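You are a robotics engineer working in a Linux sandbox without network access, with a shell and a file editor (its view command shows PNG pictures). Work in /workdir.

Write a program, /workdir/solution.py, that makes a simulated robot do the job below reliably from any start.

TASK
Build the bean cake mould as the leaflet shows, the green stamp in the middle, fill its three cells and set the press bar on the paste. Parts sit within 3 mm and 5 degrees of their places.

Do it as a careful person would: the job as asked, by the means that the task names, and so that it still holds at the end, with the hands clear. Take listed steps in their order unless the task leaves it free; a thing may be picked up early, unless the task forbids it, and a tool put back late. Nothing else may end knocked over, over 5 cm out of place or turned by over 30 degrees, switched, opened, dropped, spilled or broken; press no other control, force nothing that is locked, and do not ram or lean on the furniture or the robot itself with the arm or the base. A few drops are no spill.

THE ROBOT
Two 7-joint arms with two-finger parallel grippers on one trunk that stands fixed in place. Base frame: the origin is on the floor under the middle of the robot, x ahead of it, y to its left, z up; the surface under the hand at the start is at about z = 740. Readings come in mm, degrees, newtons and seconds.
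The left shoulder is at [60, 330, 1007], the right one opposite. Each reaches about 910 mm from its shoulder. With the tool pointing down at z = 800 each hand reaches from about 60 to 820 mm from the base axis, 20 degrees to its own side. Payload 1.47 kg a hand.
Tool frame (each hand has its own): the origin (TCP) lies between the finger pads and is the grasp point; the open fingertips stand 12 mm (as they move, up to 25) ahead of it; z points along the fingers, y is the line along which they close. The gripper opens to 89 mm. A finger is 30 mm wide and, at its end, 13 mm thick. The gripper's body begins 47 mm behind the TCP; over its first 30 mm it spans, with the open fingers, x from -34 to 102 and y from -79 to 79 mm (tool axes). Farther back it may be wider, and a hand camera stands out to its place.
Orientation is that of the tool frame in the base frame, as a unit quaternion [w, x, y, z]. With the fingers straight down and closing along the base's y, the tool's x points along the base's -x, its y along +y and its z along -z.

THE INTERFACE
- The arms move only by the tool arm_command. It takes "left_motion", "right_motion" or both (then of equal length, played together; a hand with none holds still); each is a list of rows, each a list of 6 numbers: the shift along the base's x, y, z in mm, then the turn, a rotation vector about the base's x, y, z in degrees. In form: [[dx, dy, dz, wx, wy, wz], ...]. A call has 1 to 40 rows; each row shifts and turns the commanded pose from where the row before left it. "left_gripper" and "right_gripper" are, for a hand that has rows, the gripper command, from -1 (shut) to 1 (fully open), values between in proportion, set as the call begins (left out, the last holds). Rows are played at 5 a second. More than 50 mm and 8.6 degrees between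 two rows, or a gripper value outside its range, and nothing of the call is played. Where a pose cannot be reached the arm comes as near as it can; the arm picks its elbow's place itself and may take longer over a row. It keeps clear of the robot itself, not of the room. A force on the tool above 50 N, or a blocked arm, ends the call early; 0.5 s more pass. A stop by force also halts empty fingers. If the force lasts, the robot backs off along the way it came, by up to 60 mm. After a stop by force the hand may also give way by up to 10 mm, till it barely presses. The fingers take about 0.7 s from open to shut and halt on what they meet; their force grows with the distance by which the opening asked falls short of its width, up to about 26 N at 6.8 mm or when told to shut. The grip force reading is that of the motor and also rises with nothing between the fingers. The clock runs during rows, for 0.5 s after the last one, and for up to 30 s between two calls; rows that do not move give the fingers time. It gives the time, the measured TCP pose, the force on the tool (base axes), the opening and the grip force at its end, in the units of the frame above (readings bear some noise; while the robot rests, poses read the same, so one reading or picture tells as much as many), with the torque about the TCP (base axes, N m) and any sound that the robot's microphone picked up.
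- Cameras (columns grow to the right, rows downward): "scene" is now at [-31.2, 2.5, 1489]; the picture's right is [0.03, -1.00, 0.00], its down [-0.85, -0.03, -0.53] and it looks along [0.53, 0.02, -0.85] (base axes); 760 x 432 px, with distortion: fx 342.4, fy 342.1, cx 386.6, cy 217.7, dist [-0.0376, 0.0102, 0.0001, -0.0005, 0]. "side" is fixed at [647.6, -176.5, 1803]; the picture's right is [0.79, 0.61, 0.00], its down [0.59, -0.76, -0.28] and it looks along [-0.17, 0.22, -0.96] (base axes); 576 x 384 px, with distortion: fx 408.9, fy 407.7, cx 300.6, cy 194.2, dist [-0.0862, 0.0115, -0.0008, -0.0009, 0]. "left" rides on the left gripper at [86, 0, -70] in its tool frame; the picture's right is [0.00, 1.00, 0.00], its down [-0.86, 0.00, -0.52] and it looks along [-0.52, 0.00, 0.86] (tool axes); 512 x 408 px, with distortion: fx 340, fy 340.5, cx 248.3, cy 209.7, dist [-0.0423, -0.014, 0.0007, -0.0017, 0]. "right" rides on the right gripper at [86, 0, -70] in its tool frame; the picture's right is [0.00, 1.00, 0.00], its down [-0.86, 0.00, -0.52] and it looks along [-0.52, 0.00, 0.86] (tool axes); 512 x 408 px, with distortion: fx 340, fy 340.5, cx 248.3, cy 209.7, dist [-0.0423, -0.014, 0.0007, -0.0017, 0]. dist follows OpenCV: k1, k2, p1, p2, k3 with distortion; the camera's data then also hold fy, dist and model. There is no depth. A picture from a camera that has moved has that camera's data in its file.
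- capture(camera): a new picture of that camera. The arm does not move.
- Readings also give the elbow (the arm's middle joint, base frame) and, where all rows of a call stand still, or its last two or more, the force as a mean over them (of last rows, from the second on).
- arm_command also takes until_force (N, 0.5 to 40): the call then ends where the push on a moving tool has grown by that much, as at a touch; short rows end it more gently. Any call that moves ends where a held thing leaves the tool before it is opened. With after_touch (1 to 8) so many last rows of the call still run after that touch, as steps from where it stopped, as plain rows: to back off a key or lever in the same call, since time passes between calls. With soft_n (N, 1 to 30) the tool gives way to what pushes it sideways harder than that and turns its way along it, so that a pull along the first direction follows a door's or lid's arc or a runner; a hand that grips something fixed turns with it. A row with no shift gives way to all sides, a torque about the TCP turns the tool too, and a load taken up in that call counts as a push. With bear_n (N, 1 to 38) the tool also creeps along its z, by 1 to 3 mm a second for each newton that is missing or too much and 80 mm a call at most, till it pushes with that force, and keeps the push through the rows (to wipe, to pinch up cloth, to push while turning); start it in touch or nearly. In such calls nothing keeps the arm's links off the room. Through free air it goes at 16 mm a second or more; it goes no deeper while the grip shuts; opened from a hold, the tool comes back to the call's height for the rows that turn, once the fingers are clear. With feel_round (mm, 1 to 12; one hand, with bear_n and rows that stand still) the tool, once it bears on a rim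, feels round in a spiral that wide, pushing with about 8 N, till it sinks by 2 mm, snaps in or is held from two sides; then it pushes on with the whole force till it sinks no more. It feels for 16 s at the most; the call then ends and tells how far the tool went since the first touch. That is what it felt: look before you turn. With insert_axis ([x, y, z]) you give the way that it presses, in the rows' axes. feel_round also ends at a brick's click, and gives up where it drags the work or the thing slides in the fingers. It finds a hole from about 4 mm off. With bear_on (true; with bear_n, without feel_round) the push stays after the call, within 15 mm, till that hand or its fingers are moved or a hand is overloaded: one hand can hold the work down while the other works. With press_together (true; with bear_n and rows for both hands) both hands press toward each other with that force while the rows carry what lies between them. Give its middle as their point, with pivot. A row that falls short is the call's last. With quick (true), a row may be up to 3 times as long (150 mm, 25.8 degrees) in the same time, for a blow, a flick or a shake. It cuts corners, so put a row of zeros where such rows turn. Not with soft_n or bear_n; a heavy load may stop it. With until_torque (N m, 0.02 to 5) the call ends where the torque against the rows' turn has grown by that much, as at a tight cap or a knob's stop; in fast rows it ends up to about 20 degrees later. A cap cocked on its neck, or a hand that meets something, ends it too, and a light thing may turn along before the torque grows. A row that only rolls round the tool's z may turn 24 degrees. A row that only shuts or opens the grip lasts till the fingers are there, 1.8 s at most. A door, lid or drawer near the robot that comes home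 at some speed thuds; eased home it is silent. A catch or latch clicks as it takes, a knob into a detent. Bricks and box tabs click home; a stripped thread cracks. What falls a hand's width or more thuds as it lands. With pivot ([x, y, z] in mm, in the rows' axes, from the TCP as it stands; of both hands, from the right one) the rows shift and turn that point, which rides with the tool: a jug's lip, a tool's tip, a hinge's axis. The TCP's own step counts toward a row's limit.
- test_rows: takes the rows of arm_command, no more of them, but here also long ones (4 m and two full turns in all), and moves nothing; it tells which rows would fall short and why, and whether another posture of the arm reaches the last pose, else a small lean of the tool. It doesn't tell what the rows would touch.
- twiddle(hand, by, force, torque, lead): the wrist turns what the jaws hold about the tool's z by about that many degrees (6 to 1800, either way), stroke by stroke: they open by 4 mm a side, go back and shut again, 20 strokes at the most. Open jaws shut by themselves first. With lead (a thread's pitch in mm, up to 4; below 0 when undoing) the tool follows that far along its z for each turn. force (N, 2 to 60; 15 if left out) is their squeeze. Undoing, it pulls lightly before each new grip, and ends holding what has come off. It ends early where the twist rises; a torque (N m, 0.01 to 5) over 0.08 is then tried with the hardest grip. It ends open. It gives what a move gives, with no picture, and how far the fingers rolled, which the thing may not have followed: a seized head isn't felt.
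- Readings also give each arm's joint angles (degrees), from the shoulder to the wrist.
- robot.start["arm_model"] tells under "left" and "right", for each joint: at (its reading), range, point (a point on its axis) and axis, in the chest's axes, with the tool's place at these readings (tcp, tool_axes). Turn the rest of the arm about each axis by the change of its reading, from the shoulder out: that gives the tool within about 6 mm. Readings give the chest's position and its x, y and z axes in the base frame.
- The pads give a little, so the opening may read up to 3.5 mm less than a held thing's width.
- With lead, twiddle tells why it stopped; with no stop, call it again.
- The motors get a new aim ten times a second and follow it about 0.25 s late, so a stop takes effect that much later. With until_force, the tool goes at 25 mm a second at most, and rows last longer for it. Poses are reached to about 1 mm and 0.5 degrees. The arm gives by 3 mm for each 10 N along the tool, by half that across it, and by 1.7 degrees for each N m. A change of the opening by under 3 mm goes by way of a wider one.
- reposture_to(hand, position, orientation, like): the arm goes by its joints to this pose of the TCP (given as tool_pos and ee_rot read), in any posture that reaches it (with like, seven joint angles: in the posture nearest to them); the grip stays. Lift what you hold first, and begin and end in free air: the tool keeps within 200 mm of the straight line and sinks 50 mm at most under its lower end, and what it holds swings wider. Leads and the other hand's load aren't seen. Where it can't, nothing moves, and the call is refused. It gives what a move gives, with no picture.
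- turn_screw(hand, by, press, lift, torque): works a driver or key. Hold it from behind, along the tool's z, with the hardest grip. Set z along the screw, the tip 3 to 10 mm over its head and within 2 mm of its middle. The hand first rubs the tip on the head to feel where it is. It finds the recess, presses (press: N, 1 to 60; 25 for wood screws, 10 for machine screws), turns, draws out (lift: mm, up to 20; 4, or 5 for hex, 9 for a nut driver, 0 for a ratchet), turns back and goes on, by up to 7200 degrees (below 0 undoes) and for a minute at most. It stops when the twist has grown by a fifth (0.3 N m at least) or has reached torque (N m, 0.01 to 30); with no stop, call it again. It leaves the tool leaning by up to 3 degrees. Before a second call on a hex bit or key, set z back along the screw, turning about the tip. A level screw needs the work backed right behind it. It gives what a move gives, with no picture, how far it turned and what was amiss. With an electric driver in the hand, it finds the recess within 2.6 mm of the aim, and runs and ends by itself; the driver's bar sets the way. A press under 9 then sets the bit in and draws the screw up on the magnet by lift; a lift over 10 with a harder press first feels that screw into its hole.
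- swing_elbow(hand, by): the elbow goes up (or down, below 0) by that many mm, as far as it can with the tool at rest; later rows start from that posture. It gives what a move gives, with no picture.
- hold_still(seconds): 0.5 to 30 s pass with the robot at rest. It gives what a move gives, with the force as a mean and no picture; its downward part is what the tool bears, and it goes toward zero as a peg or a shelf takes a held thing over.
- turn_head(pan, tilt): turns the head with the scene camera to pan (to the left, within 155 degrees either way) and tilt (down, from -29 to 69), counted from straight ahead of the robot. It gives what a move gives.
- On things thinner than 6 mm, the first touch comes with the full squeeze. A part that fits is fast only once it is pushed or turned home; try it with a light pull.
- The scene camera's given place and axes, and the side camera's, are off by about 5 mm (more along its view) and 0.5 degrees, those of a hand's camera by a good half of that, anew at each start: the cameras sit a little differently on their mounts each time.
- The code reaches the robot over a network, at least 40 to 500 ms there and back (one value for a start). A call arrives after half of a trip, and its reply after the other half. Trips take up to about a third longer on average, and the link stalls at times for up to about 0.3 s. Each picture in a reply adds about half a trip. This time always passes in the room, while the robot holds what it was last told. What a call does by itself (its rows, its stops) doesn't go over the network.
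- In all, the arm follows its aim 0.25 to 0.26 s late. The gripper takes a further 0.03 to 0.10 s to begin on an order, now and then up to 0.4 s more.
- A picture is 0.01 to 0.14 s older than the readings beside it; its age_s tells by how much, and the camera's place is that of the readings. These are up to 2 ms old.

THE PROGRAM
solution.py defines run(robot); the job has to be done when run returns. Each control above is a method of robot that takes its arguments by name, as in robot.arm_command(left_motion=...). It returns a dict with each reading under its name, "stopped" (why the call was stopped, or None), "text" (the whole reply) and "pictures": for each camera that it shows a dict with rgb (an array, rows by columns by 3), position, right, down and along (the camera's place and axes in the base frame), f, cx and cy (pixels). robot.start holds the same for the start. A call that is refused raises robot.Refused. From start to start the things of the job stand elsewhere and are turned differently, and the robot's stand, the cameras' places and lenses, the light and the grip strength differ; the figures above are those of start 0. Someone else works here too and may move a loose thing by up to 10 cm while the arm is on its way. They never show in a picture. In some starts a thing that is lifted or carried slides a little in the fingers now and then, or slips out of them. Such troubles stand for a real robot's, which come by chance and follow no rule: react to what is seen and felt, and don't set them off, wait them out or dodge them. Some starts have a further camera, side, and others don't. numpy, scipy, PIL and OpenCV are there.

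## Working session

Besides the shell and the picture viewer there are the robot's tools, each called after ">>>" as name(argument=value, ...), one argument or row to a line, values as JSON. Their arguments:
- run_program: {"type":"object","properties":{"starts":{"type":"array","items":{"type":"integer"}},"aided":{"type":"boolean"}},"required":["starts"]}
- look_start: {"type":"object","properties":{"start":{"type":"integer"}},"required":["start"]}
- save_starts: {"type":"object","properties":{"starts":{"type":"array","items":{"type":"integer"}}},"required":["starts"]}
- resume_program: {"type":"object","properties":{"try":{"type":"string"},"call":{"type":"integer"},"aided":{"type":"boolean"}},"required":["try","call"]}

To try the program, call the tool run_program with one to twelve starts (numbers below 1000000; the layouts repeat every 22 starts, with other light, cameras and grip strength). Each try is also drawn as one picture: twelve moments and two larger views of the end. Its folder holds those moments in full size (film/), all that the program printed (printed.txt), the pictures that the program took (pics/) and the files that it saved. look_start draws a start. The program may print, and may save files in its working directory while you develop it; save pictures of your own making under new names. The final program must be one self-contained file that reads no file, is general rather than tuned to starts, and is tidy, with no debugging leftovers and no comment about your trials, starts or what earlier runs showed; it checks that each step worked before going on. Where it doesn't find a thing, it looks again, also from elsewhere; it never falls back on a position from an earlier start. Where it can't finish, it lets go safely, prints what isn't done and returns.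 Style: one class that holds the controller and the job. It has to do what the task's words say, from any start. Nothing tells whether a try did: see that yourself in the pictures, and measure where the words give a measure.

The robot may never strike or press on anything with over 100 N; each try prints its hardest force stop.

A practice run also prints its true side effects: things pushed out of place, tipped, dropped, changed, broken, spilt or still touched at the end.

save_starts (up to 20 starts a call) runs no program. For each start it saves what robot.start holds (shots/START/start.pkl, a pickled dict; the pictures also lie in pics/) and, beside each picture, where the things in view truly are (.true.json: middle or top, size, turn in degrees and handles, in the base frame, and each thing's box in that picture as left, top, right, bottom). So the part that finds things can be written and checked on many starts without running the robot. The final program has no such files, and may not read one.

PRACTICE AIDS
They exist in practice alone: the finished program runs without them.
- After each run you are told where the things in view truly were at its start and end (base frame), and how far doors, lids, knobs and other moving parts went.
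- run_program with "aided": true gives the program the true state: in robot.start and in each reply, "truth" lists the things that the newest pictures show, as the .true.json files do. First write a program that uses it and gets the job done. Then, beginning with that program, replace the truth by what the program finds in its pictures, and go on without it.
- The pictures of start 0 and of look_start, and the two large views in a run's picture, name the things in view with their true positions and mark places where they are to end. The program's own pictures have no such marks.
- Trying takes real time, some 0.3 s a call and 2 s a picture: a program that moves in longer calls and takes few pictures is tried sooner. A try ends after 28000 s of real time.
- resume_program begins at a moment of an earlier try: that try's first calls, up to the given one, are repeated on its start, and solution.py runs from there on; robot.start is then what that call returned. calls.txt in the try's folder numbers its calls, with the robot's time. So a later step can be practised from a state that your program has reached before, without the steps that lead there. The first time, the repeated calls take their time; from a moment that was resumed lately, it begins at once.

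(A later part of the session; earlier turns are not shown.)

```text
left c1 True [580.  -85.1 953.5] [33.5, 33.1, 1.9, 76.3, 12.5, 62.5, -60.0] [ 34.4  33.1   0.6  76.5  13.5  62.4 -60.6] 6.0
left c2 True [596.3  22.3 929.4] [27.2, 28.5, -0.9, 85.7, 11.3, 63.3, 101.6] [ 26.5  28.3   0.2  86.   10.6  63.2 102.1] 7.5
left c3 True [511.6 -30.5 892.8] [29.3, 15.8, 10.5, 114.6, -9.0, 35.3, -164.3] [  36.5   15.8    2.8  114.5   -5.4   34.9 -166.9] 9.9
left s0 True [ 534.8  222.5 1065.3] [10.6, 11.3, -0.5, 85.3, 5.2, 94.2, -155.0] [  10.4   11.3   -0.3   85.4    5.1   94.1 -155. ] 5.5
left s1 True [ 671.4  150.9 1027.3] [16.9, 36.1, -0.7, 56.5, 0.3, 87.4, -129.0] [  16.3   36.2    0.    56.5   -0.    87.3 -128.7] 6.5
left s2 True [619.1 -46.9 964.3] [33.5, 34.8, 2.8, 71.6, -6.7, 64.8, -151.9] [  35.5   34.7   -0.2   71.7   -4.6   64.6 -153.1] 5.0
right c0 True [521.8 -75.1 934.6] [27.4, 12.5, 1.6, 106.8, -0.3, 60.4, -156.0] [  28.9   12.5    0.   106.8    0.    60.7 -156.1] 10.4
right c1 True [580.  -54.9 953.5] [24.6, 18.7, -1.5, 97.3, 16.6, 58.9, -74.8] [ 22.8  18.9   0.5  97.2  15.9  58.9 -74.4] 6.0
right c2 True [ 596.3 -162.3  929.4] [13.8, 18.7, -0.3, 99.9, 11.6, 61.2, 87.8] [13.6 18.8  0.2 99.6 11.3 61.4 88.3] 7.6
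right c3 True [ 511.6 -109.5  892.8] [1.2, 3.7, 24.4, 131.5, -0.1, 30.0, 175.4] [ 83.9   5.7 -58.3 131.5  11.6  31.1 167. ] 6.4
right s0 True [ 534.8 -362.5 1065.3] [-25.8, 10.6, 23.6, 87.1, -1.5, 94.7, -167.0] [ -25.5   10.8   23.3   86.9   -1.6   94.9 -167. ] 11.2
right s1 True [ 671.4 -290.9 1027.3] [1.4, 29.0, 3.3, 67.9, -1.5, 83.1, -140.4] [   3.6   28.8    0.    68.1    0.    83.1 -141.3] 6.7
right s2 True [ 641.6  -89.1 1010.2] [21.1, 33.2, 2.4, 64.1, -1.5, 82.7, -166.7] [  21.4   33.1    1.8   64.3   -1.    82.7 -167. ] 5.0

start 10: the program ran to its end; ended at 118 s after 81 calls; force stops 0; side effects: none; picture: runs/007_start10/film.png
truly, at the start (base frame, mm): mould board middle [623.0, -23.0, 796.0], turned -95.0 degrees; mould rail middle [508.0, 57.0, 757.0], turned -90.0 degrees; mould rail middle [570.0, 283.0, 757.0], turned -104.0 degrees; cross slat middle [659.0, 348.0, 755.0], turned 115.0 degrees; cross slat middle [832.0, 298.0, 755.0], turned 54.0 degrees; cross slat middle [497.0, 373.0, 755.0], turned 96.0 degrees; cross slat middle [760.0, 472.0, 755.0], turned 111.0 degrees; flower stamp middle [513.0, -411.0, 748.0], turned 2.0 degrees; ring stamp middle [532.0, -237.0, 748.0], turned 164.0 degrees; lattice stamp middle [529.0, -325.0, 748.0], turned -110.0 degrees; bean paste block middle [840.0, -312.0, 757.0], turned -110.0 degrees; bean paste block middle [512.0, -484.0, 757.0], turned 131.0 degrees; bean paste block middle [647.0, -257.0, 761.0], turned 165.0 degrees; press bar middle [765.0, -100.0, 765.0], turned -95.0 degrees; paste tray middle [638.0, -318.0, 744.0], turned -88.0 degrees
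truly, at the end (base frame, mm): mould board middle [623.0, -23.0, 796.0], turned -95.0 degrees; mould rail middle [508.0, 57.0, 757.0], turned -90.0 degrees; mould rail middle [570.0, 283.0, 757.0], turned -104.0 degrees; cross slat middle [659.0, 348.0, 755.0], turned 115.0 degrees; cross slat middle [832.0, 298.0, 755.0], turned 54.0 degrees; cross slat middle [497.0, 373.0, 755.0], turned 96.0 degrees; cross slat middle [760.0, 472.0, 755.0], turned 111.0 degrees; flower stamp middle [513.0, -411.0, 748.0], turned 2.0 degrees; ring stamp middle [532.0, -237.0, 748.0], turned 164.0 degrees; lattice stamp middle [529.0, -325.0, 748.0], turned -110.0 degrees; bean paste block middle [840.0, -312.0, 757.0], turned -110.0 degrees; bean paste block middle [512.0, -484.0, 757.0], turned 131.0 degrees; bean paste block middle [647.0, -257.0, 761.0], turned 165.0 degrees; press bar middle [765.0, -100.0, 765.0], turned -95.0 degrees; leaflet middle [934.0, 7.0, 873.0], turned -94.0 degrees; paste tray middle [638.0, -318.0, 744.0], turned -88.0 degrees
5501 [array([630. , -20. , 740. ,   0. ,   0. ,  83.8])]
left c0 True [571.8 -14.9 934.6] [30.6, 30.7, 4.5, 80.6, -2.4, 69.0, -149.8] [  34.    30.4    0.    80.8   -0.    68.8 -151. ] 7.1
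left c1 True [630.  -35.1 953.5] [29.7, 37.4, -1.8, 69.2, 15.6, 67.0, -67.0] [ 28.   37.2   0.8  69.6  13.8  66.5 -66.2] 6.2
left c2 True [646.3  72.3 929.4] [21.3, 34.6, -1.2, 76.0, 11.4, 68.3, 96.4] [20.2 34.1  0.3 76.6 10.5 67.7 96.6] 7.9
left c3 True [561.6  19.5 892.8] [-2.9, 22.6, 37.7, 110.7, -23.1, 37.7, -162.4] [   5.6   20.    28.2  111.5  -16.2   36.7 -167. ] 10.0
left s0 True [ 584.8  272.5 1065.3] [1.7, 21.6, 3.8, 71.1, 2.6, 98.7, -159.5] [   4.4   21.3   -0.1   71.5    4.    98.5 -160.5] 6.0
left s1 True [701.2 186.8 978.1] [14.3, 32.8, 1.1, 71.9, -8.9, 69.2, -127.0] [  15.2   32.6   -0.2   72.1   -8.1   69.  -127.4] 5.3
left s2 True [669.1   3.1 964.3] [27.3, 38.7, 3.3, 65.2, -6.2, 66.6, -158.1] [  29.4   38.8   -0.2   65.2   -3.4   66.6 -159.7] 6.8
right c0 True [571.8 -25.1 934.6] [27.9, 26.0, 3.7, 87.8, -2.0, 66.2, -153.0] [  30.8   25.8    0.    87.8   -0.    66.3 -154.2] 13.6
right c1 True [630.   -4.9 953.5] [27.1, 32.8, -2.4, 76.6, 16.5, 65.0, -71.1] [ 25.1  32.8   0.4  76.5  14.7  64.9 -70.1] 6.3
right c2 True [ 646.3 -112.3  929.4] [17.4, 31.3, -0.5, 80.8, 11.1, 67.1, 92.8] [16.9 31.3  0.1 81.1 10.8 66.8 92.8] 7.8
right c3 True [561.6 -59.5 892.8] [70.6, 19.2, -44.6, 116.2, 23.2, 36.7, 162.2] [ 58.9  16.8 -32.2 116.3  16.   35.2 167. ] 6.2
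right s0 True [ 584.8 -312.5 1065.3] [0.6, 20.8, -0.4, 72.2, 3.3, 98.4, -164.5] [   0.4   21.    -0.1   71.9    3.2   98.7 -164.5] 11.2
right s1 True [ 701.2 -226.8  978.1] [12.9, 30.2, -2.0, 76.0, -6.6, 66.8, -131.5] [  11.6   30.4   -0.    75.8   -7.8   67.2 -130.8] 5.3
right s2 True [669.1 -43.1 964.3] [23.3, 33.8, 4.0, 73.4, -5.8, 63.1, -161.4] [  26.2   33.9   -0.1   73.2   -3.    63.4 -162.8] 5.5
```

>>> run_program(
  starts=[11,12,14,15,16,17,18,19,20,21],
  aided=true,
)

```text
start 11: the program ran to its end; ended at 126 s after 81 calls; force stops 0; side effects: none; picture: runs/008_start11/film.png
truly, at the start (base frame, mm): mould board middle [479.0, 1.0, 796.0], turned -98.0 degrees; mould rail middle [400.0, 322.0, 757.0], turned -85.0 degrees; mould rail middle [465.0, 402.0, 757.0], turned 89.0 degrees; cross slat middle [689.0, 311.0, 755.0], turned -87.0 degrees; cross slat middle [519.0, 290.0, 755.0], turned 92.0 degrees; cross slat middle [634.0, 431.0, 755.0], turned -35.0 degrees; cross slat middle [684.0, 180.0, 755.0], turned 12.0 degrees; flower stamp middle [463.0, -444.0, 748.0], turned 143.0 degrees; ring stamp middle [461.0, -228.0, 748.0], turned -78.0 degrees; lattice stamp middle [430.0, -351.0, 748.0], turned 38.0 degrees; bean paste block middle [696.0, -264.0, 757.0], turned 129.0 degrees; bean paste block middle [572.0, -396.0, 761.0], turned -175.0 degrees; bean paste block middle [651.0, -347.0, 757.0], turned 52.0 degrees; press bar middle [699.0, -64.0, 765.0], turned -90.0 degrees; paste tray middle [559.0, -320.0, 744.0], turned -90.0 degrees
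truly, at the end (base frame, mm): mould board middle [479.0, 1.0, 796.0], turned -98.0 degrees; mould rail middle [400.0, 322.0, 757.0], turned -85.0 degrees; mould rail middle [465.0, 402.0, 757.0], turned 89.0 degrees; cross slat middle [689.0, 311.0, 755.0], turned -87.0 degrees; cross slat middle [519.0, 290.0, 755.0], turned 92.0 degrees; cross slat middle [634.0, 431.0, 755.0], turned -35.0 degrees; cross slat middle [684.0, 180.0, 755.0], turned 12.0 degrees; flower stamp middle [463.0, -444.0, 748.0], turned 143.0 degrees; ring stamp middle [461.0, -228.0, 748.0], turned -78.0 degrees; lattice stamp middle [430.0, -351.0, 748.0], turned 38.0 degrees; bean paste block middle [696.0, -264.0, 757.0], turned 129.0 degrees; bean paste block middle [572.0, -396.0, 761.0], turned -175.0 degrees; bean paste block middle [651.0, -347.0, 757.0], turned 52.0 degrees; press bar middle [699.0, -64.0, 765.0], turned -90.0 degrees; leaflet middle [848.0, -63.0, 873.0], turned -90.0 degrees; paste tray middle [559.0, -320.0, 744.0], turned -90.0 degrees
1943 [array([490. ,   0. , 740. ,   0. ,   0. ,  80.7])]
left c0 True [431.8   5.1 934.6] [40.5, 6.5, 0.6, 114.6, 0.1, 59.0, -143.8] [  41.1    6.4    0.   114.8    0.    58.8 -143.8] 6.7
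left c1 True [490.  -15.1 953.5] [33.0, 10.1, 1.7, 109.8, 15.1, 52.3, -63.8] [ 34.1  10.2   0.5 109.6  15.5  52.6 -64. ] 7.4
left c2 True [506.3  92.3 929.4] [29.2, 7.1, -4.9, 115.8, 12.6, 55.1, 97.4] [ 24.3   7.2   0.1 115.6  11.8  55.3  97.8] 8.8
left c3 True [421.6  39.5 892.8] [38.4, -3.7, 0.9, 139.3, -4.8, 29.9, -166.7] [  36.9   -3.8    2.5  139.5   -4.6   29.6 -166.9] 10.9
left s0 True [ 444.8  292.5 1065.3] [9.5, -8.2, -5.7, 108.1, 2.9, 91.5, -161.5] [   3.6   -8.2   -0.4  108.2    3.7   91.5 -162. ] 6.7
left s1 True [ 581.4  220.9 1027.3] [13.0, 10.6, -1.3, 94.1, 0.2, 75.4, -133.0] [  11.8   10.7    0.    93.9    0.    75.4 -133.2] 6.2
left s2 True [ 551.6   19.1 1010.2] [30.7, 21.1, 2.2, 82.5, -1.0, 76.4, -157.0] [  32.3   21.2    0.    82.3    0.    76.5 -157.7] 7.6
right c0 True [431.8  -5.1 934.6] [37.7, 6.3, 3.5, 114.9, -0.3, 58.9, -143.7] [  41.1    6.3    0.   114.8   -0.    58.8 -143.9] 12.3
right c1 True [490.   15.1 953.5] [35.8, 10.0, -1.3, 109.8, 15.9, 52.4, -64.4] [ 34.1  10.2   0.5 109.6  15.4  52.6 -64. ] 7.3
right c2 True [506.3 -92.3 929.4] [32.3, 7.1, -8.2, 115.7, 12.9, 55.4, 97.1] [ 24.2   7.2   0.1 115.7  11.8  55.3  97.7] 8.7
right c3 True [421.6 -39.5 892.8] [40.8, -3.9, -1.5, 139.6, -4.9, 29.6, -166.5] [  36.8   -3.9    2.5  139.5   -4.5   29.6 -167. ] 11.1
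right s0 True [ 444.8 -292.5 1065.3] [5.6, -8.5, -2.2, 108.4, 3.4, 91.3, -161.8] [   3.6   -8.3   -0.4  108.2    3.7   91.5 -162.1] 6.7
right s1 True [ 581.4 -220.9 1027.3] [9.7, 10.8, 2.5, 93.6, -0.6, 75.8, -132.8] [  11.8   10.6    0.    93.9   -0.    75.4 -133.2] 6.3
right s2 True [ 551.6  -19.1 1010.2] [29.7, 21.0, 3.4, 82.6, -1.4, 76.2, -156.7] [  32.3   21.1    0.    82.4   -0.    76.5 -157.7] 6.0

start 12: the program ran to its end; ended at 120 s after 81 calls; force stops 0; side effects: none; picture: runs/008_start12/film.png
truly, at the start (base frame, mm): mould board middle [567.0, -65.0, 796.0], turned -90.0 degrees; mould rail middle [426.0, 241.0, 757.0], turned -91.0 degrees; mould rail middle [585.0, 212.0, 757.0], turned -91.0 degrees; cross slat middle [739.0, 132.0, 755.0], turned 178.0 degrees; cross slat middle [677.0, 209.0, 755.0], turned 162.0 degrees; cross slat middle [542.0, 391.0, 755.0], turned -48.0 degrees; cross slat middle [516.0, 169.0, 755.0], turned 107.0 degrees; flower stamp middle [441.0, -476.0, 748.0], turned -164.0 degrees; ring stamp middle [504.0, -269.0, 748.0], turned 23.0 degrees; lattice stamp middle [473.0, -406.0, 748.0], turned -91.0 degrees; bean paste block middle [616.0, -340.0, 761.0], turned -69.0 degrees; bean paste block middle [707.0, -262.0, 757.0], turned 97.0 degrees; bean paste block middle [814.0, -411.0, 757.0], turned -26.0 degrees; press bar middle [721.0, -31.0, 765.0], turned -87.0 degrees; paste tray middle [603.0, -395.0, 744.0], turned -93.0 degrees
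truly, at the end (base frame, mm): mould board middle [567.0, -65.0, 796.0], turned -90.0 degrees; mould rail middle [426.0, 241.0, 757.0], turned -91.0 degrees; mould rail middle [585.0, 212.0, 757.0], turned -91.0 degrees; cross slat middle [739.0, 132.0, 755.0], turned 178.0 degrees; cross slat middle [677.0, 209.0, 755.0], turned 162.0 degrees; cross slat middle [542.0, 391.0, 755.0], turned -48.0 degrees; cross slat middle [516.0, 169.0, 755.0], turned 107.0 degrees; flower stamp middle [441.0, -476.0, 748.0], turned -164.0 degrees; ring stamp middle [504.0, -269.0, 748.0], turned 23.0 degrees; lattice stamp middle [473.0, -406.0, 748.0], turned -91.0 degrees; bean paste block middle [616.0, -340.0, 761.0], turned -69.0 degrees; bean paste block middle [707.0, -262.0, 757.0], turned 97.0 degrees; bean paste block middle [814.0, -411.0, 757.0], turned -26.0 degrees; press bar middle [721.0, -31.0, 765.0], turned -87.0 degrees; leaflet middle [884.0, -149.0, 873.0], turned -89.0 degrees; bean dumpling pack middle [504.0, 705.0, 749.0], turned -86.0 degrees
3893 [array([570., -50., 740.,   0.,   0.,  90.])]
left c0 True [511.8 -44.9 934.6] [38.3, 24.2, 1.7, 90.3, -0.9, 65.6, -144.8] [  39.7   24.     0.    90.5   -0.    65.5 -145.3] 6.3
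left c1 True [570.  -65.1 953.5] [32.5, 28.6, 1.9, 83.5, 13.2, 60.0, -61.8] [ 33.4  28.6   0.6  83.3  14.   60.3 -62.2] 6.7
left c2 True [586.3  42.3 929.4] [25.4, 24.8, 0.0, 91.3, 11.0, 61.8, 100.3] [ 25.2  24.7   0.3  91.4  10.8  61.6 100.4] 8.3
left c3 True [501.6 -10.5 892.8] [20.9, 12.8, 17.8, 119.5, -11.0, 33.8, -163.7] [  31.    12.4    7.3  119.4   -6.6   33.6 -167. ] 10.5
left s0 True [ 524.8  242.5 1065.3] [3.2, 8.5, 5.6, 89.0, 3.7, 93.5, -156.3] [   8.4    8.5   -0.3   88.9    4.7   93.6 -157. ] 6.5
left s1 True [ 661.4  170.9 1027.3] [14.4, 31.6, 0.8, 63.8, -0.5, 84.7, -129.9] [  14.8   31.5    0.    64.    -0.    84.6 -130.2] 5.7
left s2 True [609.1 -26.9 964.3] [32.5, 30.3, 2.5, 78.6, -6.0, 62.4, -153.2] [  34.4   29.9   -0.1   79.2   -4.6   61.8 -153.9] 5.6
right c0 True [511.8 -55.1 934.6] [29.8, 12.7, 1.6, 106.6, -0.4, 60.6, -153.3] [  31.3   12.8    0.   106.4    0.    60.8 -153.7] 12.7
right c1 True [570.  -34.9 953.5] [26.8, 18.6, -1.5, 97.6, 16.6, 58.2, -72.8] [ 25.   18.6   0.6  97.6  15.7  58.2 -72.1] 6.7
right c2 True [ 586.3 -142.3  929.4] [17.2, 17.9, -1.4, 100.9, 12.1, 60.7, 89.8] [ 15.9  17.9   0.2 100.9  11.4  60.6  90.5] 8.3
right c3 True [501.6 -89.5 892.8] [-73.0, -16.5, 100.3, 130.3, 29.6, 34.8, 157.3] [ 97.2   8.4 -69.1 131.2  15.6  31.6 167. ] 7.1
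right s0 True [ 524.8 -342.5 1065.3] [-15.1, 7.8, 13.5, 90.0, 0.8, 94.0, -166.3] [ -11.5    7.7    9.5   90.     1.4   94.1 -167. ] 11.6
right s1 True [ 661.4 -270.9 1027.3] [3.3, 26.5, 3.3, 71.7, -1.2, 81.8, -138.7] [   5.6   26.6    0.    71.4    0.    81.9 -139.4] 5.7
right s2 True [ 631.6  -69.1 1010.2] [23.4, 32.7, 1.8, 64.8, -1.2, 82.4, -164.8] [  24.5   32.7    0.    64.8    0.    82.5 -165.5] 5.7

start 14: the program ran to its end; ended at 116 s after 81 calls; force stops 0; side effects: none; picture: runs/008_start14/film.png
truly, at the start (base frame, mm): mould board middle [489.0, -70.0, 796.0], turned -90.0 degrees; mould rail middle [456.0, 319.0, 757.0], turned 64.0 degrees; mould rail middle [542.0, 376.0, 757.0], turned -88.0 degrees; cross slat middle [643.0, 255.0, 755.0], turned -26.0 degrees; cross slat middle [601.0, 140.0, 755.0], turned -42.0 degrees; cross slat middle [435.0, 124.0, 755.0], turned -155.0 degrees; cross slat middle [674.0, 344.0, 755.0], turned 169.0 degrees; flower stamp middle [433.0, -437.0, 748.0], turned 142.0 degrees; ring stamp middle [646.0, -261.0, 748.0], turned -11.0 degrees; lattice stamp middle [768.0, -369.0, 748.0], turned 175.0 degrees; bean paste block middle [625.0, -327.0, 757.0], turned 174.0 degrees; bean paste block middle [432.0, -276.0, 757.0], turned 13.0 degrees; bean paste block middle [526.0, -419.0, 761.0], turned 140.0 degrees; press bar middle [647.0, -72.0, 765.0], turned 104.0 degrees; paste tray middle [534.0, -360.0, 744.0], turned -89.0 degrees; leaflet middle [820.0, -80.0, 873.0], turned -91.0 degrees
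truly, at the end (base frame, mm): mould board middle [489.0, -70.0, 796.0], turned -90.0 degrees; mould rail middle [456.0, 319.0, 757.0], turned 64.0 degrees; mould rail middle [542.0, 376.0, 757.0], turned -88.0 degrees; cross slat middle [643.0, 255.0, 755.0], turned -26.0 degrees; cross slat middle [601.0, 140.0, 755.0], turned -42.0 degrees; cross slat middle [435.0, 124.0, 755.0], turned -155.0 degrees; cross slat middle [674.0, 344.0, 755.0], turned 169.0 degrees; flower stamp middle [433.0, -437.0, 748.0], turned 142.0 degrees; ring stamp middle [646.0, -261.0, 748.0], turned -11.0 degrees; lattice stamp middle [768.0, -369.0, 748.0], turned 175.0 degrees; bean paste block middle [625.0, -327.0, 757.0], turned 174.0 degrees; bean paste block middle [432.0, -276.0, 757.0], turned 13.0 degrees; bean paste block middle [526.0, -419.0, 761.0], turned 140.0 degrees; press bar middle [647.0, -72.0, 765.0], turned 104.0 degrees; leaflet middle [820.0, -80.0, 873.0], turned -91.0 degrees; bean dumpling pack middle [454.0, 705.0, 749.0], turned -86.0 degrees
3230 [array([500., -70., 740.,   0.,   0.,  90.])]
left c0 True [441.8 -64.9 934.6] [44.2, 16.6, 1.9, 101.2, -0.6, 62.2, -138.7] [  46.    16.7    0.   101.2   -0.    62.2 -139. ] 5.7
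left c1 True [500.  -85.1 953.5] [40.9, 19.6, -1.4, 97.0, 14.7, 54.6, -58.0] [ 39.   19.5   0.8  97.1  13.8  54.5 -57.5] 6.2
left c2 True [516.3  22.3 929.4] [33.3, 14.7, -3.0, 105.9, 12.4, 56.5, 103.7] [ 30.4  14.6   0.3 106.1  11.2  56.3 104.7] 7.7
left c3 True [431.6 -30.5 892.8] [31.2, 5.8, 14.1, 127.9, -10.2, 32.3, -157.1] [  45.4    5.7   -0.3  127.9   -7.2   32.  -159.3] 10.0
left s0 True [ 454.8  222.5 1065.3] [13.7, -4.7, -1.7, 104.6, 5.2, 90.7, -153.3] [  12.5   -4.6   -0.5  104.5    5.4   90.8 -153.4] 5.9
left s1 True [ 591.4  150.9 1027.3] [17.7, 16.7, 1.3, 85.9, -0.6, 77.5, -126.0] [  18.6   16.5    0.    86.1   -0.    77.4 -126.4] 6.6
left s2 True [ 561.6  -50.9 1010.2] [34.2, 33.3, 5.1, 63.9, -2.9, 82.9, -151.1] [  37.2   33.2   -0.    64.1    0.    82.7 -152.8] 6.6
right c0 True [441.8 -75.1 934.6] [22.9, 0.2, 10.9, 122.0, -0.2, 57.9, -150.9] [  33.7   -0.     0.   122.5    0.    57.5 -151.3] 13.7
right c1 True [500.  -54.9 953.5] [20.0, 5.4, 7.3, 115.3, 15.9, 53.6, -71.9] [ 27.    5.3   0.2 115.4  16.6  53.5 -72.1] 6.1
right c2 True [ 516.3 -162.3  929.4] [18.4, 4.5, -2.5, 118.8, 12.5, 56.3, 88.9] [ 16.3   4.6  -0.1 118.6  12.   56.4  89.5] 7.8
right c3 True [ 431.6 -109.5  892.8] [63.8, -11.5, -33.9, 145.6, -12.7, 29.6, -170.0] [  70.3  -12.8  -40.3  145.6  -16.6   30.1 -167. ] 9.8
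right s0 True [ 454.8 -362.5 1065.3] [37.3, -7.9, -40.1, 105.6, -2.4, 92.3, -166.8] [  34.1   -7.7  -37.1  105.8   -2.1   92.1 -167. ] 5.8
right s1 True [ 591.4 -290.9 1027.3] [5.8, 10.8, -1.8, 93.7, 0.3, 75.6, -141.2] [   4.2   10.7    0.    93.9    0.    75.5 -140.8] 5.5
right s2 True [ 561.6  -89.1 1010.2] [21.0, 15.6, 5.5, 90.2, -1.5, 74.2, -163.3] [  25.6   15.7    0.    90.     0.    74.3 -164.4] 6.6

start 15: the program ran to its end; ended at 133 s after 81 calls; force stops 0; side effects: none; picture: runs/008_start15/film.png
truly, at the start (base frame, mm): mould board middle [546.0, 98.0, 796.0], turned -97.0 degrees; mould rail middle [492.0, 389.0, 757.0], turned -94.0 degrees; mould rail middle [641.0, 536.0, 757.0], turned 102.0 degrees; cross slat middle [809.0, 500.0, 755.0], turned 70.0 degrees; cross slat middle [546.0, 373.0, 755.0], turned -103.0 degrees; cross slat middle [591.0, 325.0, 755.0], turned 91.0 degrees; cross slat middle [674.0, 280.0, 755.0], turned -3.0 degrees; flower stamp middle [491.0, -325.0, 748.0], turned 124.0 degrees; ring stamp middle [494.0, -141.0, 748.0], turned 58.0 degrees; lattice stamp middle [439.0, -235.0, 748.0], turned -86.0 degrees; bean paste block middle [818.0, -105.0, 757.0], turned 10.0 degrees; bean paste block middle [741.0, -275.0, 757.0], turned -122.0 degrees; bean paste block middle [741.0, -154.0, 757.0], turned 175.0 degrees; press bar middle [707.0, 62.0, 765.0], turned -85.0 degrees; paste tray middle [609.0, -220.0, 744.0], turned -90.0 degrees
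truly, at the end (base frame, mm): mould board middle [546.0, 98.0, 796.0], turned -97.0 degrees; mould rail middle [492.0, 389.0, 757.0], turned -94.0 degrees; mould rail middle [641.0, 536.0, 757.0], turned 102.0 degrees; cross slat middle [809.0, 500.0, 755.0], turned 70.0 degrees; cross slat middle [546.0, 373.0, 755.0], turned -103.0 degrees; cross slat middle [591.0, 325.0, 755.0], turned 91.0 degrees; cross slat middle [674.0, 280.0, 755.0], turned -3.0 degrees; flower stamp middle [491.0, -325.0, 748.0], turned 124.0 degrees; ring stamp middle [494.0, -141.0, 748.0], turned 58.0 degrees; lattice stamp middle [439.0, -235.0, 748.0], turned -86.0 degrees; bean paste block middle [818.0, -105.0, 757.0], turned 10.0 degrees; bean paste block middle [741.0, -275.0, 757.0], turned -122.0 degrees; bean paste block middle [741.0, -154.0, 757.0], turned 175.0 degrees; press bar middle [707.0, 62.0, 765.0], turned -85.0 degrees; leaflet middle [872.0, 187.0, 873.0], turned -88.0 degrees; paste tray middle [609.0, -220.0, 744.0], turned -90.0 degrees
3323 [array([560. , 110. , 740. ,   0. ,   0. ,  83.8])]
left c0 True [501.8 115.1 934.6] [25.7, 5.8, 0.3, 115.5, -0.1, 58.8, -159.1] [  25.9    5.9    0.   115.4   -0.    58.7 -159.1] 8.1
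left c1 True [560.   94.9 953.5] [19.5, 12.6, 0.8, 105.6, 16.3, 57.6, -78.0] [ 19.8  12.6   0.4 105.7  16.6  57.6 -78.3] 7.4
left c2 True [576.3 202.3 929.4] [10.0, 13.7, 0.2, 106.7, 11.5, 60.0, 84.5] [ 10.   13.6   0.1 106.6  11.5  60.2  84.3] 9.0
left c3 True [491.6 149.5 892.8] [6.3, -3.4, 15.9, 138.8, 5.9, 29.8, 167.5] [  4.9  -3.3  17.3 138.8   6.4  29.6 167. ] 7.7
left s0 True [ 514.8  402.5 1065.3] [-57.3, 11.0, 53.6, 90.6, -6.5, 94.6, -168.2] [ -61.4   12.3   58.6   90.5   -7.9   94.9 -167. ] 12.6
left s1 True [ 651.4  330.9 1027.3] [-0.9, 23.7, 1.1, 75.8, -0.5, 80.7, -145.0] [  -0.1   23.5    0.    76.1   -0.    80.4 -145.1] 6.9
left s2 True [ 621.6  129.1 1010.2] [9.4, 25.0, 13.8, 77.4, -6.0, 78.3, -166.8] [  10.    25.    13.1   77.3   -5.6   78.3 -167. ] 6.3
right c0 True [501.8 104.9 934.6] [42.1, 30.9, 3.3, 79.9, -1.8, 69.3, -139.3] [  44.6   31.1    0.    79.7   -0.    69.2 -140.4] 13.9
right c1 True [560.  125.1 953.5] [39.3, 34.9, -0.8, 73.8, 14.0, 62.5, -56.9] [ 38.2  35.    0.8  73.7  12.6  62.4 -56.2] 7.6
right c2 True [576.3  17.7 929.4] [31.5, 28.9, -1.0, 85.0, 11.2, 63.1, 105.8] [ 30.7  28.7   0.3  85.6  10.4  62.5 106.3] 9.0
right c3 True [491.6  70.5 892.8] [42.1, 17.9, 1.8, 111.4, -7.0, 36.2, -161.1] [  44.3   17.8   -0.7  111.6   -5.6   36.1 -162.1] 11.3
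right s0 True [ 479.4 -173.  1019.5] [27.4, -4.6, -7.2, 113.0, 0.6, 73.1, -145.0] [  20.    -4.5   -0.   112.9    1.2   73.2 -145.4] 6.8
right s1 True [ 651.4 -110.9 1027.3] [22.0, 33.8, -2.8, 60.5, 1.7, 85.7, -125.4] [  20.3   34.1    0.    59.8   -0.    86.1 -124.7] 6.8
right s2 True [599.1  86.9 964.3] [39.8, 36.9, -0.9, 68.0, -4.7, 66.3, -149.0] [  39.4   36.9   -0.3   68.    -5.1   66.4 -149.1] 6.7

start 16: the program ran to its end; ended at 116 s after 81 calls; force stops 0; side effects: none; picture: runs/008_start16/film.png
truly, at the start (base frame, mm): mould board middle [484.0, -99.0, 796.0], turned -86.0 degrees; mould rail middle [441.0, 278.0, 757.0], turned -92.0 degrees; mould rail middle [504.0, 328.0, 757.0], turned -98.0 degrees; cross slat middle [788.0, 199.0, 755.0], turned -144.0 degrees; cross slat middle [709.0, 70.0, 755.0], turned 77.0 degrees; cross slat middle [487.0, 145.0, 755.0], turned 3.0 degrees; cross slat middle [641.0, 198.0, 755.0], turned 9.0 degrees; flower stamp middle [649.0, -440.0, 748.0], turned -5.0 degrees; ring stamp middle [442.0, -406.0, 748.0], turned 110.0 degrees; lattice stamp middle [445.0, -298.0, 748.0], turned -48.0 degrees; bean paste block middle [631.0, -584.0, 757.0], turned -43.0 degrees; bean paste block middle [723.0, -427.0, 757.0], turned 25.0 degrees; bean paste block middle [616.0, -240.0, 757.0], turned 170.0 degrees; press bar middle [640.0, -15.0, 765.0], turned -88.0 degrees; paste tray middle [559.0, -420.0, 744.0], turned -90.0 degrees
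truly, at the end (base frame, mm): mould board middle [484.0, -99.0, 796.0], turned -86.0 degrees; mould rail middle [441.0, 278.0, 757.0], turned -92.0 degrees; mould rail middle [504.0, 328.0, 757.0], turned -98.0 degrees; cross slat middle [788.0, 199.0, 755.0], turned -144.0 degrees; cross slat middle [709.0, 70.0, 755.0], turned 77.0 degrees; cross slat middle [487.0, 145.0, 755.0], turned 3.0 degrees; cross slat middle [641.0, 198.0, 755.0], turned 9.0 degrees; flower stamp middle [649.0, -440.0, 748.0], turned -5.0 degrees; ring stamp middle [442.0, -406.0, 748.0], turned 110.0 degrees; lattice stamp middle [445.0, -298.0, 748.0], turned -48.0 degrees; bean paste block middle [631.0, -584.0, 757.0], turned -43.0 degrees; bean paste block middle [723.0, -427.0, 757.0], turned 25.0 degrees; bean paste block middle [616.0, -240.0, 757.0], turned 170.0 degrees; press bar middle [640.0, -15.0, 765.0], turned -88.0 degrees; leaflet middle [845.0, -119.0, 873.0], turned -89.0 degrees; bean dumpling pack middle [454.0, 655.0, 749.0], turned -86.0 degrees
2587 [array([480. , -90. , 740. ,   0. ,   0. ,  93.1])]
left c0 True [421.8 -84.9 934.6] [46.5, 17.2, 2.7, 100.2, -0.9, 62.7, -135.6] [  48.9   16.9    0.   100.8   -0.    62.3 -136.1] 6.1
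left c1 True [ 480.  -105.1  953.5] [40.7, 19.2, 2.0, 97.7, 12.9, 53.6, -54.3] [ 41.9  19.1   0.8  97.8  13.4  53.5 -54.5] 6.5
left c2 True [496.3   2.3 929.4] [35.6, 13.2, -2.2, 107.8, 11.9, 55.5, 107.0] [ 33.4  13.4   0.3 107.8  11.1  55.2 107.7] 8.0
left c3 True [411.6 -50.5 892.8] [34.5, 5.7, 14.1, 128.1, -11.4, 32.7, -152.5] [  48.8    5.9   -0.4  127.6   -8.7   32.5 -154.8] 10.3
left s0 True [ 434.8  202.5 1065.3] [17.2, -7.4, -2.0, 107.4, 5.7, 90.5, -150.2] [  15.7   -7.5   -0.6  107.6    5.9   90.3 -150.4] 6.1
left s1 True [ 571.4  130.9 1027.3] [20.2, 13.9, 1.4, 89.5, -0.4, 76.6, -123.5] [  21.3   14.     0.    89.5   -0.    76.5 -123.7] 7.0
left s2 True [ 541.6  -70.9 1010.2] [39.4, 32.3, 0.6, 65.4, -0.3, 82.3, -149.9] [  39.8   32.3    0.    65.5   -0.    82.2 -150.2] 5.6
right c0 True [421.8 -95.1 934.6] [7.4, -5.5, 25.0, 128.2, 2.8, 57.1, -154.3] [  33.    -5.1    0.   128.2   -0.    56.9 -152. ] 10.8
right c1 True [480.  -74.9 953.5] [3.5, 0.4, 22.7, 121.3, 16.6, 52.9, -73.3] [ 26.6   0.3  -0.4 121.2  16.9  52.9 -73.5] 6.4
right c2 True [ 496.3 -182.3  929.4] [-1.7, 0.2, 16.3, 123.5, 12.0, 56.2, 87.7] [ 15.1   0.1  -0.6 123.8  12.1  55.9  87.7] 8.1
right c3 True [ 411.6 -129.5  892.8] [-0.7, -18.1, 31.3, 150.8, 17.8, 31.0, 166.4] [  0.4 -17.5  30.5 150.7  17.2  30.4 167. ] 6.5
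right s0 True [ 434.8 -382.5 1065.3] [32.9, -12.1, -37.2, 109.2, -4.9, 92.2, -167.4] [  35.5  -12.5  -39.4  109.1   -5.3   92.3 -167. ] 11.6
right s1 True [ 571.4 -310.9 1027.3] [3.4, 6.3, -1.3, 99.7, 0.1, 74.1, -142.9] [   2.1    6.4    0.    99.3   -0.    74.3 -142.9] 5.6
right s2 True [ 519.1 -113.1  964.3] [15.1, 0.8, 11.3, 119.2, -4.0, 50.7, -161.1] [  26.3    0.8    0.   119.3   -3.6   50.4 -161.6] 5.4

start 17: the program ran to its end; ended at 136 s after 77 calls; force stops 0; side effects: none; picture: runs/008_start17/film.png
truly, at the start (base frame, mm): mould board middle [575.0, -71.0, 796.0], turned -90.0 degrees; mould rail middle [520.0, 217.0, 757.0], turned -81.0 degrees; mould rail middle [731.0, 296.0, 757.0], turned 157.0 degrees; cross slat middle [782.0, 201.0, 755.0], turned -13.0 degrees; cross slat middle [702.0, 404.0, 755.0], turned -46.0 degrees; cross slat middle [681.0, 140.0, 755.0], turned -171.0 degrees; cross slat middle [567.0, 181.0, 755.0], turned 91.0 degrees; flower stamp middle [559.0, -445.0, 748.0], turned 175.0 degrees; ring stamp middle [576.0, -366.0, 748.0], turned 97.0 degrees; lattice stamp middle [505.0, -312.0, 748.0], turned 174.0 degrees; bean paste block middle [583.0, -270.0, 757.0], turned -63.0 degrees; bean paste block middle [669.0, -302.0, 761.0], turned -48.0 degrees; bean paste block middle [782.0, -321.0, 757.0], turned 7.0 degrees; press bar middle [738.0, -63.0, 765.0], turned -68.0 degrees; paste tray middle [666.0, -371.0, 744.0], turned -89.0 degrees
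truly, at the end (base frame, mm): mould board middle [575.0, -71.0, 796.0], turned -90.0 degrees; mould rail middle [520.0, 217.0, 757.0], turned -81.0 degrees; mould rail middle [731.0, 296.0, 757.0], turned 157.0 degrees; cross slat middle [782.0, 201.0, 755.0], turned -13.0 degrees; cross slat middle [702.0, 404.0, 755.0], turned -46.0 degrees; cross slat middle [681.0, 140.0, 755.0], turned -171.0 degrees; cross slat middle [567.0, 181.0, 755.0], turned 91.0 degrees; flower stamp middle [559.0, -445.0, 748.0], turned 175.0 degrees; ring stamp middle [576.0, -366.0, 748.0], turned 97.0 degrees; lattice stamp middle [505.0, -312.0, 748.0], turned 174.0 degrees; bean paste block middle [583.0, -270.0, 757.0], turned -63.0 degrees; bean paste block middle [669.0, -302.0, 761.0], turned -48.0 degrees; bean paste block middle [782.0, -321.0, 757.0], turned 7.0 degrees; press bar middle [738.0, -63.0, 765.0], turned -68.0 degrees; leaflet middle [934.0, -65.0, 873.0], turned -92.0 degrees; paste tray middle [666.0, -371.0, 744.0], turned -89.0 degrees
3478 [array([570., -80., 740.,   0.,   0.,  90.])]
left c0 True [511.8 -74.9 934.6] [38.3, 28.0, 4.5, 84.6, -2.4, 67.4, -141.8] [  41.9   28.1    0.    84.3   -0.    67.5 -143.1] 9.2
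left c1 True [570.  -95.1 953.5] [37.0, 32.6, -1.5, 77.3, 14.9, 62.0, -60.2] [ 35.7  32.5   0.6  77.5  13.4  61.7 -59.4] 8.0
left c2 True [586.3  12.3 929.4] [28.0, 27.4, 0.0, 87.4, 10.7, 62.5, 103.2] [ 27.7  27.4   0.3  87.4  10.6  62.5 103.3] 9.7
left c3 True [501.6 -40.5 892.8] [38.4, 15.5, 2.3, 114.8, -5.8, 35.2, -165.2] [  43.1   15.6   -2.5  114.9   -3.6   34.9 -166.5] 12.0
left s0 True [ 524.8  212.5 1065.3] [14.2, 9.5, -3.1, 87.7, 5.7, 93.4, -154.3] [  11.7    9.6   -0.3   87.7    5.4   93.5 -153.8] 7.8
left s1 True [ 661.4  140.9 1027.3] [19.3, 33.9, -3.0, 60.2, 1.6, 85.9, -128.4] [  17.5   34.     0.    60.     0.    86.  -127.5] 7.0
left s2 True [609.1 -56.9 964.3] [35.9, 34.2, 0.9, 72.5, -5.5, 64.5, -151.4] [  36.7   34.1   -0.2   72.6   -4.8   64.4 -151.7] 7.0
right c0 True [511.8 -85.1 934.6] [24.3, 10.1, 4.4, 110.0, -0.8, 60.0, -155.9] [  28.5   10.     0.   110.1   -0.    59.8 -156.5] 14.9
right c1 True [570.  -64.9 953.5] [24.2, 16.4, -1.7, 100.6, 16.8, 58.2, -75.8] [ 22.3  16.3   0.5 100.7  16.2  58.1 -75.3] 8.0
right c2 True [ 586.3 -172.3  929.4] [15.0, 16.4, -2.2, 103.0, 12.1, 60.6, 87.1] [ 12.9  16.5   0.2 102.8  11.4  60.7  87.4] 9.7
right c3 False [ 586.3 -172.3  929.4] [15.0, 16.4, -2.2, 103.0, 12.1, 60.6, 87.1] [ 12.9  16.5   0.2 102.8  11.4  60.7  87.4] 0.0
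right s0 True [ 524.8 -372.5 1065.3] [-35.3, 9.3, 32.5, 89.4, -2.7, 94.3, -167.5] [ -38.4    9.8   36.1   89.2   -3.2   94.6 -167. ] 13.0
right s1 True [ 661.4 -300.9 1027.3] [1.2, 26.3, 2.1, 72.0, -0.7, 81.8, -141.9] [   2.8   26.1    0.    72.3   -0.    81.6 -142.2] 8.7
right s2 True [ 631.6  -99.1 1010.2] [17.4, 29.6, 6.8, 69.9, -3.5, 80.6, -166.0] [  19.5   29.5    3.7   69.9   -1.8   80.6 -167. ] 7.0

start 18: the program ran to its end; ended at 118 s after 81 calls; force stops 0; side effects: none; picture: runs/008_start18/film.png
truly, at the start (base frame, mm): mould board middle [508.0, 32.0, 796.0], turned -90.0 degrees; mould rail middle [483.0, 312.0, 757.0], turned 102.0 degrees; mould rail middle [551.0, 334.0, 757.0], turned -90.0 degrees; cross slat middle [764.0, 311.0, 755.0], turned 99.0 degrees; cross slat middle [526.0, 541.0, 755.0], turned 115.0 degrees; cross slat middle [677.0, 197.0, 755.0], turned 16.0 degrees; cross slat middle [623.0, 288.0, 755.0], turned 137.0 degrees; flower stamp middle [722.0, -157.0, 748.0], turned -96.0 degrees; ring stamp middle [516.0, -175.0, 748.0], turned 155.0 degrees; lattice stamp middle [506.0, -302.0, 748.0], turned 46.0 degrees; bean paste block middle [563.0, -413.0, 757.0], turned -89.0 degrees; bean paste block middle [722.0, -27.0, 757.0], turned 125.0 degrees; bean paste block middle [485.0, -383.0, 757.0], turned 158.0 degrees; press bar middle [633.0, 20.0, 765.0], turned 92.0 degrees; paste tray middle [609.0, -270.0, 744.0], turned -90.0 degrees
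truly, at the end (base frame, mm): mould board middle [508.0, 32.0, 796.0], turned -90.0 degrees; mould rail middle [483.0, 312.0, 757.0], turned 102.0 degrees; mould rail middle [551.0, 334.0, 757.0], turned -90.0 degrees; cross slat middle [764.0, 311.0, 755.0], turned 99.0 degrees; cross slat middle [526.0, 541.0, 755.0], turned 115.0 degrees; cross slat middle [677.0, 197.0, 755.0], turned 16.0 degrees; cross slat middle [623.0, 288.0, 755.0], turned 137.0 degrees; flower stamp middle [722.0, -157.0, 748.0], turned -96.0 degrees; ring stamp middle [516.0, -175.0, 748.0], turned 155.0 degrees; lattice stamp middle [506.0, -302.0, 748.0], turned 46.0 degrees; bean paste block middle [563.0, -413.0, 757.0], turned -89.0 degrees; bean paste block middle [722.0, -27.0, 757.0], turned 125.0 degrees; bean paste block middle [485.0, -383.0, 757.0], turned 158.0 degrees; press bar middle [633.0, 20.0, 765.0], turned 92.0 degrees; leaflet middle [872.0, 4.0, 873.0], turned -88.0 degrees; paste tray middle [609.0, -270.0, 744.0], turned -90.0 degrees
6208 [array([520.,  30., 740.,   0.,   0.,  90.])]
left c0 True [461.8  35.1 934.6] [34.2, 7.4, 2.3, 113.5, -0.5, 59.3, -148.3] [  36.3    7.2    0.   113.7   -0.    59.  -148.7] 6.0
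left c1 True [520.   14.9 953.5] [28.2, 12.0, 1.8, 107.0, 15.7, 54.5, -68.7] [ 29.5  12.    0.5 107.   15.9  54.5 -68.5] 6.5
left c2 True [536.3 122.3 929.4] [22.3, 10.3, -2.5, 111.5, 12.4, 57.2, 93.2] [ 19.7  10.2   0.1 111.5  11.7  57.1  93.5] 8.1
left c3 True [451.6  69.5 892.8] [68.3, -3.3, -34.6, 138.6, -5.9, 29.2, -171.6] [  94.3   -5.6  -60.5  138.3  -12.    29.9 -167. ] 10.2
left s0 True [ 474.8  322.5 1065.3] [6.1, -2.5, -6.7, 101.9, 2.8, 92.3, -165.9] [  -0.5   -2.5   -0.3  102.     2.9   92.2 -165.9] 6.5
left s1 True [ 611.4  250.9 1027.3] [10.7, 15.7, -2.9, 87.2, 0.8, 77.1, -137.5] [   8.2   15.7    0.    87.2   -0.    77.1 -136.8] 7.1
left s2 True [ 581.6   49.1 1010.2] [26.2, 23.6, 2.8, 78.8, -1.2, 77.6, -161.0] [  28.3   23.6    0.    78.8   -0.    77.7 -161.7] 5.6
right c0 True [461.8  24.9 934.6] [38.7, 14.2, 3.0, 104.5, -0.9, 61.3, -142.7] [  41.4   14.2    0.   104.6   -0.    61.2 -143.5] 14.0
right c1 True [520.   45.1 953.5] [35.0, 17.9, 0.2, 99.1, 14.8, 55.1, -62.6] [ 34.6  18.    0.7  99.1  14.7  55.1 -62.3] 6.5
right c2 True [536.3 -62.3 929.4] [25.8, 14.2, -0.2, 106.6, 11.8, 56.9, 99.2] [ 25.6  14.4   0.3 106.1  11.4  57.2  99.9] 8.0
right c3 True [451.6  -9.5 892.8] [26.4, 3.6, 13.5, 131.4, -6.9, 30.4, -164.6] [  37.5    3.6    2.4  130.8   -5.2   31.  -166. ] 10.3
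right s0 True [ 474.8 -262.5 1065.3] [9.3, -1.7, -2.7, 101.2, 4.4, 91.9, -158.8] [   7.1   -2.    -0.4  101.5    4.4   91.7 -158.6] 6.1
right s1 True [ 611.4 -190.9 1027.3] [13.9, 18.1, 0.2, 83.8, 0.1, 78.0, -131.0] [  14.2   18.2    0.    83.6   -0.    78.1 -130.8] 5.7
right s2 True [ 581.6   10.9 1010.2] [31.1, 31.2, 3.1, 67.3, -1.6, 81.4, -155.9] [  33.2   31.3    0.    67.1   -0.    81.6 -156.8] 5.5

start 19: the program ran to its end; ended at 120 s after 81 calls; force stops 0; side effects: none; picture: runs/008_start19/film.png
truly, at the start (base frame, mm): mould board middle [526.0, -63.0, 796.0], turned -88.0 degrees; mould rail middle [443.0, 227.0, 757.0], turned -93.0 degrees; mould rail middle [521.0, 251.0, 757.0], turned -86.0 degrees; cross slat middle [822.0, 274.0, 755.0], turned 1.0 degrees; cross slat middle [637.0, 65.0, 755.0], turned 83.0 degrees; cross slat middle [662.0, 250.0, 755.0], turned -6.0 degrees; cross slat middle [747.0, 364.0, 755.0], turned 72.0 degrees; flower stamp middle [740.0, -328.0, 748.0], turned -72.0 degrees; ring stamp middle [506.0, -257.0, 748.0], turned 112.0 degrees; lattice stamp middle [505.0, -381.0, 748.0], turned -63.0 degrees; bean paste block middle [708.0, -215.0, 757.0], turned 92.0 degrees; bean paste block middle [720.0, -438.0, 757.0], turned -76.0 degrees; bean paste block middle [509.0, -475.0, 757.0], turned 95.0 degrees; press bar middle [743.0, -20.0, 765.0], turned -90.0 degrees; paste tray middle [609.0, -370.0, 744.0], turned -90.0 degrees
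truly, at the end (base frame, mm): mould board middle [526.0, -63.0, 796.0], turned -88.0 degrees; mould rail middle [443.0, 227.0, 757.0], turned -93.0 degrees; mould rail middle [521.0, 251.0, 757.0], turned -86.0 degrees; cross slat middle [822.0, 274.0, 755.0], turned 1.0 degrees; cross slat middle [637.0, 65.0, 755.0], turned 83.0 degrees; cross slat middle [662.0, 250.0, 755.0], turned -6.0 degrees; cross slat middle [747.0, 364.0, 755.0], turned 72.0 degrees; flower stamp middle [740.0, -328.0, 748.0], turned -72.0 degrees; ring stamp middle [506.0, -257.0, 748.0], turned 112.0 degrees; lattice stamp middle [505.0, -381.0, 748.0], turned -63.0 degrees; bean paste block middle [708.0, -215.0, 757.0], turned 92.0 degrees; bean paste block middle [720.0, -438.0, 757.0], turned -76.0 degrees; bean paste block middle [509.0, -475.0, 757.0], turned 95.0 degrees; press bar middle [743.0, -20.0, 765.0], turned -90.0 degrees; leaflet middle [888.0, -70.0, 873.0], turned -90.0 degrees; paste tray middle [609.0, -370.0, 744.0], turned -90.0 degrees
2115 [array([520. , -60. , 740. ,   0. ,   0. ,  93.1])]
left c0 True [461.8 -54.9 934.6] [39.7, 18.0, 4.6, 99.2, -1.5, 62.9, -140.3] [  43.8   18.     0.    99.3   -0.    62.7 -141.2] 7.3
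left c1 True [520.  -75.1 953.5] [38.0, 21.5, -0.4, 94.0, 14.5, 56.1, -59.6] [ 37.   21.4   0.7  94.3  14.   55.8 -59.4] 6.4
left c2 True [536.3  32.3 929.4] [30.7, 16.8, -2.3, 102.9, 12.1, 57.7, 102.2] [ 28.4  16.9   0.3 102.8  11.1  57.5 102.9] 7.9
left c3 True [451.6 -20.5 892.8] [33.4, 6.9, 9.4, 126.2, -8.5, 32.4, -160.7] [  45.     7.    -2.4  126.4   -5.6   32.1 -163. ] 10.4
left s0 True [ 474.8  232.5 1065.3] [15.5, -1.3, -5.2, 100.7, 5.0, 91.3, -155.0] [  10.7   -1.1   -0.5  100.6    5.1   91.4 -155.1] 6.0
left s1 True [ 611.4  160.9 1027.3] [19.3, 20.3, -2.9, 80.7, 1.0, 79.2, -128.6] [  17.    20.     0.    81.1   -0.    78.9 -128. ] 6.8
left s2 True [ 581.6  -40.9 1010.2] [33.5, 36.1, 3.4, 59.5, -2.2, 84.3, -153.5] [  35.4   36.3    0.    59.2   -0.    84.6 -154.6] 5.7
right c0 True [461.8 -65.1 934.6] [21.1, 4.1, 12.5, 117.3, -1.0, 58.6, -151.1] [  33.4    4.1    0.   117.6   -0.    58.3 -151.6] 14.0
right c1 True [520.  -44.9 953.5] [24.9, 9.5, 2.2, 110.0, 15.9, 54.7, -71.6] [ 26.7   9.4   0.4 110.2  16.3  54.6 -71.7] 6.4
right c2 True [ 536.3 -152.3  929.4] [15.3, 8.3, 1.4, 114.1, 11.6, 56.9, 90.3] [ 16.6   8.5   0.1 113.6  11.8  57.3  90.3] 8.0
right c3 True [451.6 -99.5 892.8] [72.9, -7.8, -42.7, 141.7, -10.8, 29.3, -171.5] [  86.7  -10.1  -56.5  141.2  -16.8   30.2 -167. ] 10.0
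right s0 True [ 474.8 -352.5 1065.3] [48.4, -3.7, -51.0, 101.7, -0.3, 92.2, -167.3] [  44.6   -3.7  -47.2  101.9   -0.2   92.1 -167. ] 6.3
right s1 True [ 611.4 -280.9 1027.3] [4.6, 15.1, 0.4, 87.9, 0.0, 77.1, -140.0] [   5.1   15.     0.    88.2   -0.    76.9 -139.9] 5.7
right s2 True [ 581.6  -79.1 1010.2] [23.4, 20.5, 2.8, 83.2, -0.8, 76.4, -163.7] [  25.7   20.5    0.    83.3   -0.    76.3 -164.3] 6.9

start 20: the program ran to its end; ended at 113 s after 81 calls; force stops 0; side effects: none; picture: runs/008_start20/film.png
truly, at the start (base frame, mm): mould board middle [568.0, -6.0, 796.0], turned -99.0 degrees; mould rail middle [438.0, 389.0, 757.0], turned 92.0 degrees; mould rail middle [524.0, 318.0, 757.0], turned 73.0 degrees; cross slat middle [812.0, 399.0, 755.0], turned -62.0 degrees; cross slat middle [609.0, 397.0, 755.0], turned -64.0 degrees; cross slat middle [607.0, 242.0, 755.0], turned -90.0 degrees; cross slat middle [675.0, 313.0, 755.0], turned 81.0 degrees; flower stamp middle [482.0, -428.0, 748.0], turned 126.0 degrees; ring stamp middle [511.0, -224.0, 748.0], turned 105.0 degrees; lattice stamp middle [704.0, -289.0, 748.0], turned 51.0 degrees; bean paste block middle [513.0, -351.0, 757.0], turned 100.0 degrees; bean paste block middle [600.0, -359.0, 761.0], turned -14.0 degrees; bean paste block middle [777.0, -321.0, 757.0], turned -78.0 degrees; press bar middle [717.0, -39.0, 765.0], turned -91.0 degrees; paste tray middle [609.0, -320.0, 744.0], turned -90.0 degrees
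truly, at the end (base frame, mm): mould board middle [568.0, -6.0, 796.0], turned -99.0 degrees; mould rail middle [438.0, 389.0, 757.0], turned 92.0 degrees; mould rail middle [524.0, 318.0, 757.0], turned 73.0 degrees; cross slat middle [812.0, 399.0, 755.0], turned -62.0 degrees; cross slat middle [609.0, 397.0, 755.0], turned -64.0 degrees; cross slat middle [607.0, 242.0, 755.0], turned -90.0 degrees; cross slat middle [675.0, 313.0, 755.0], turned 81.0 degrees; flower stamp middle [482.0, -428.0, 748.0], turned 126.0 degrees; ring stamp middle [511.0, -224.0, 748.0], turned 105.0 degrees; lattice stamp middle [704.0, -289.0, 748.0], turned 51.0 degrees; bean paste block middle [513.0, -351.0, 757.0], turned 100.0 degrees; bean paste block middle [600.0, -359.0, 761.0], turned -14.0 degrees; bean paste block middle [777.0, -321.0, 757.0], turned -78.0 degrees; press bar middle [717.0, -39.0, 765.0], turned -91.0 degrees; leaflet middle [862.0, -27.0, 873.0], turned -91.0 degrees; paste tray middle [609.0, -320.0, 744.0], turned -90.0 degrees
3600 [array([570. ,   0. , 740. ,   0. ,   0. ,  80.7])]
left c0 True [511.8   5.1 934.6] [34.1, 18.1, 1.8, 99.0, -0.7, 63.0, -149.1] [  35.7   18.     0.    99.2    0.    62.8 -149.3] 7.1
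left c1 True [570.  -15.1 953.5] [29.6, 23.2, 0.4, 91.2, 15.0, 58.9, -67.0] [ 29.4  23.2   0.6  91.3  14.9  58.8 -67.1] 6.3
left c2 True [586.3  92.3 929.4] [22.3, 21.2, -1.8, 96.4, 12.1, 61.3, 94.9] [20.6 20.9  0.2 96.9 11.2 60.8 95.5] 7.8
left c3 True [501.6  39.5 892.8] [-25.9, 15.3, 61.0, 125.2, -25.3, 34.5, -158.2] [  -5.1    9.5   39.2  125.8  -12.9   32.4 -167. ] 10.0
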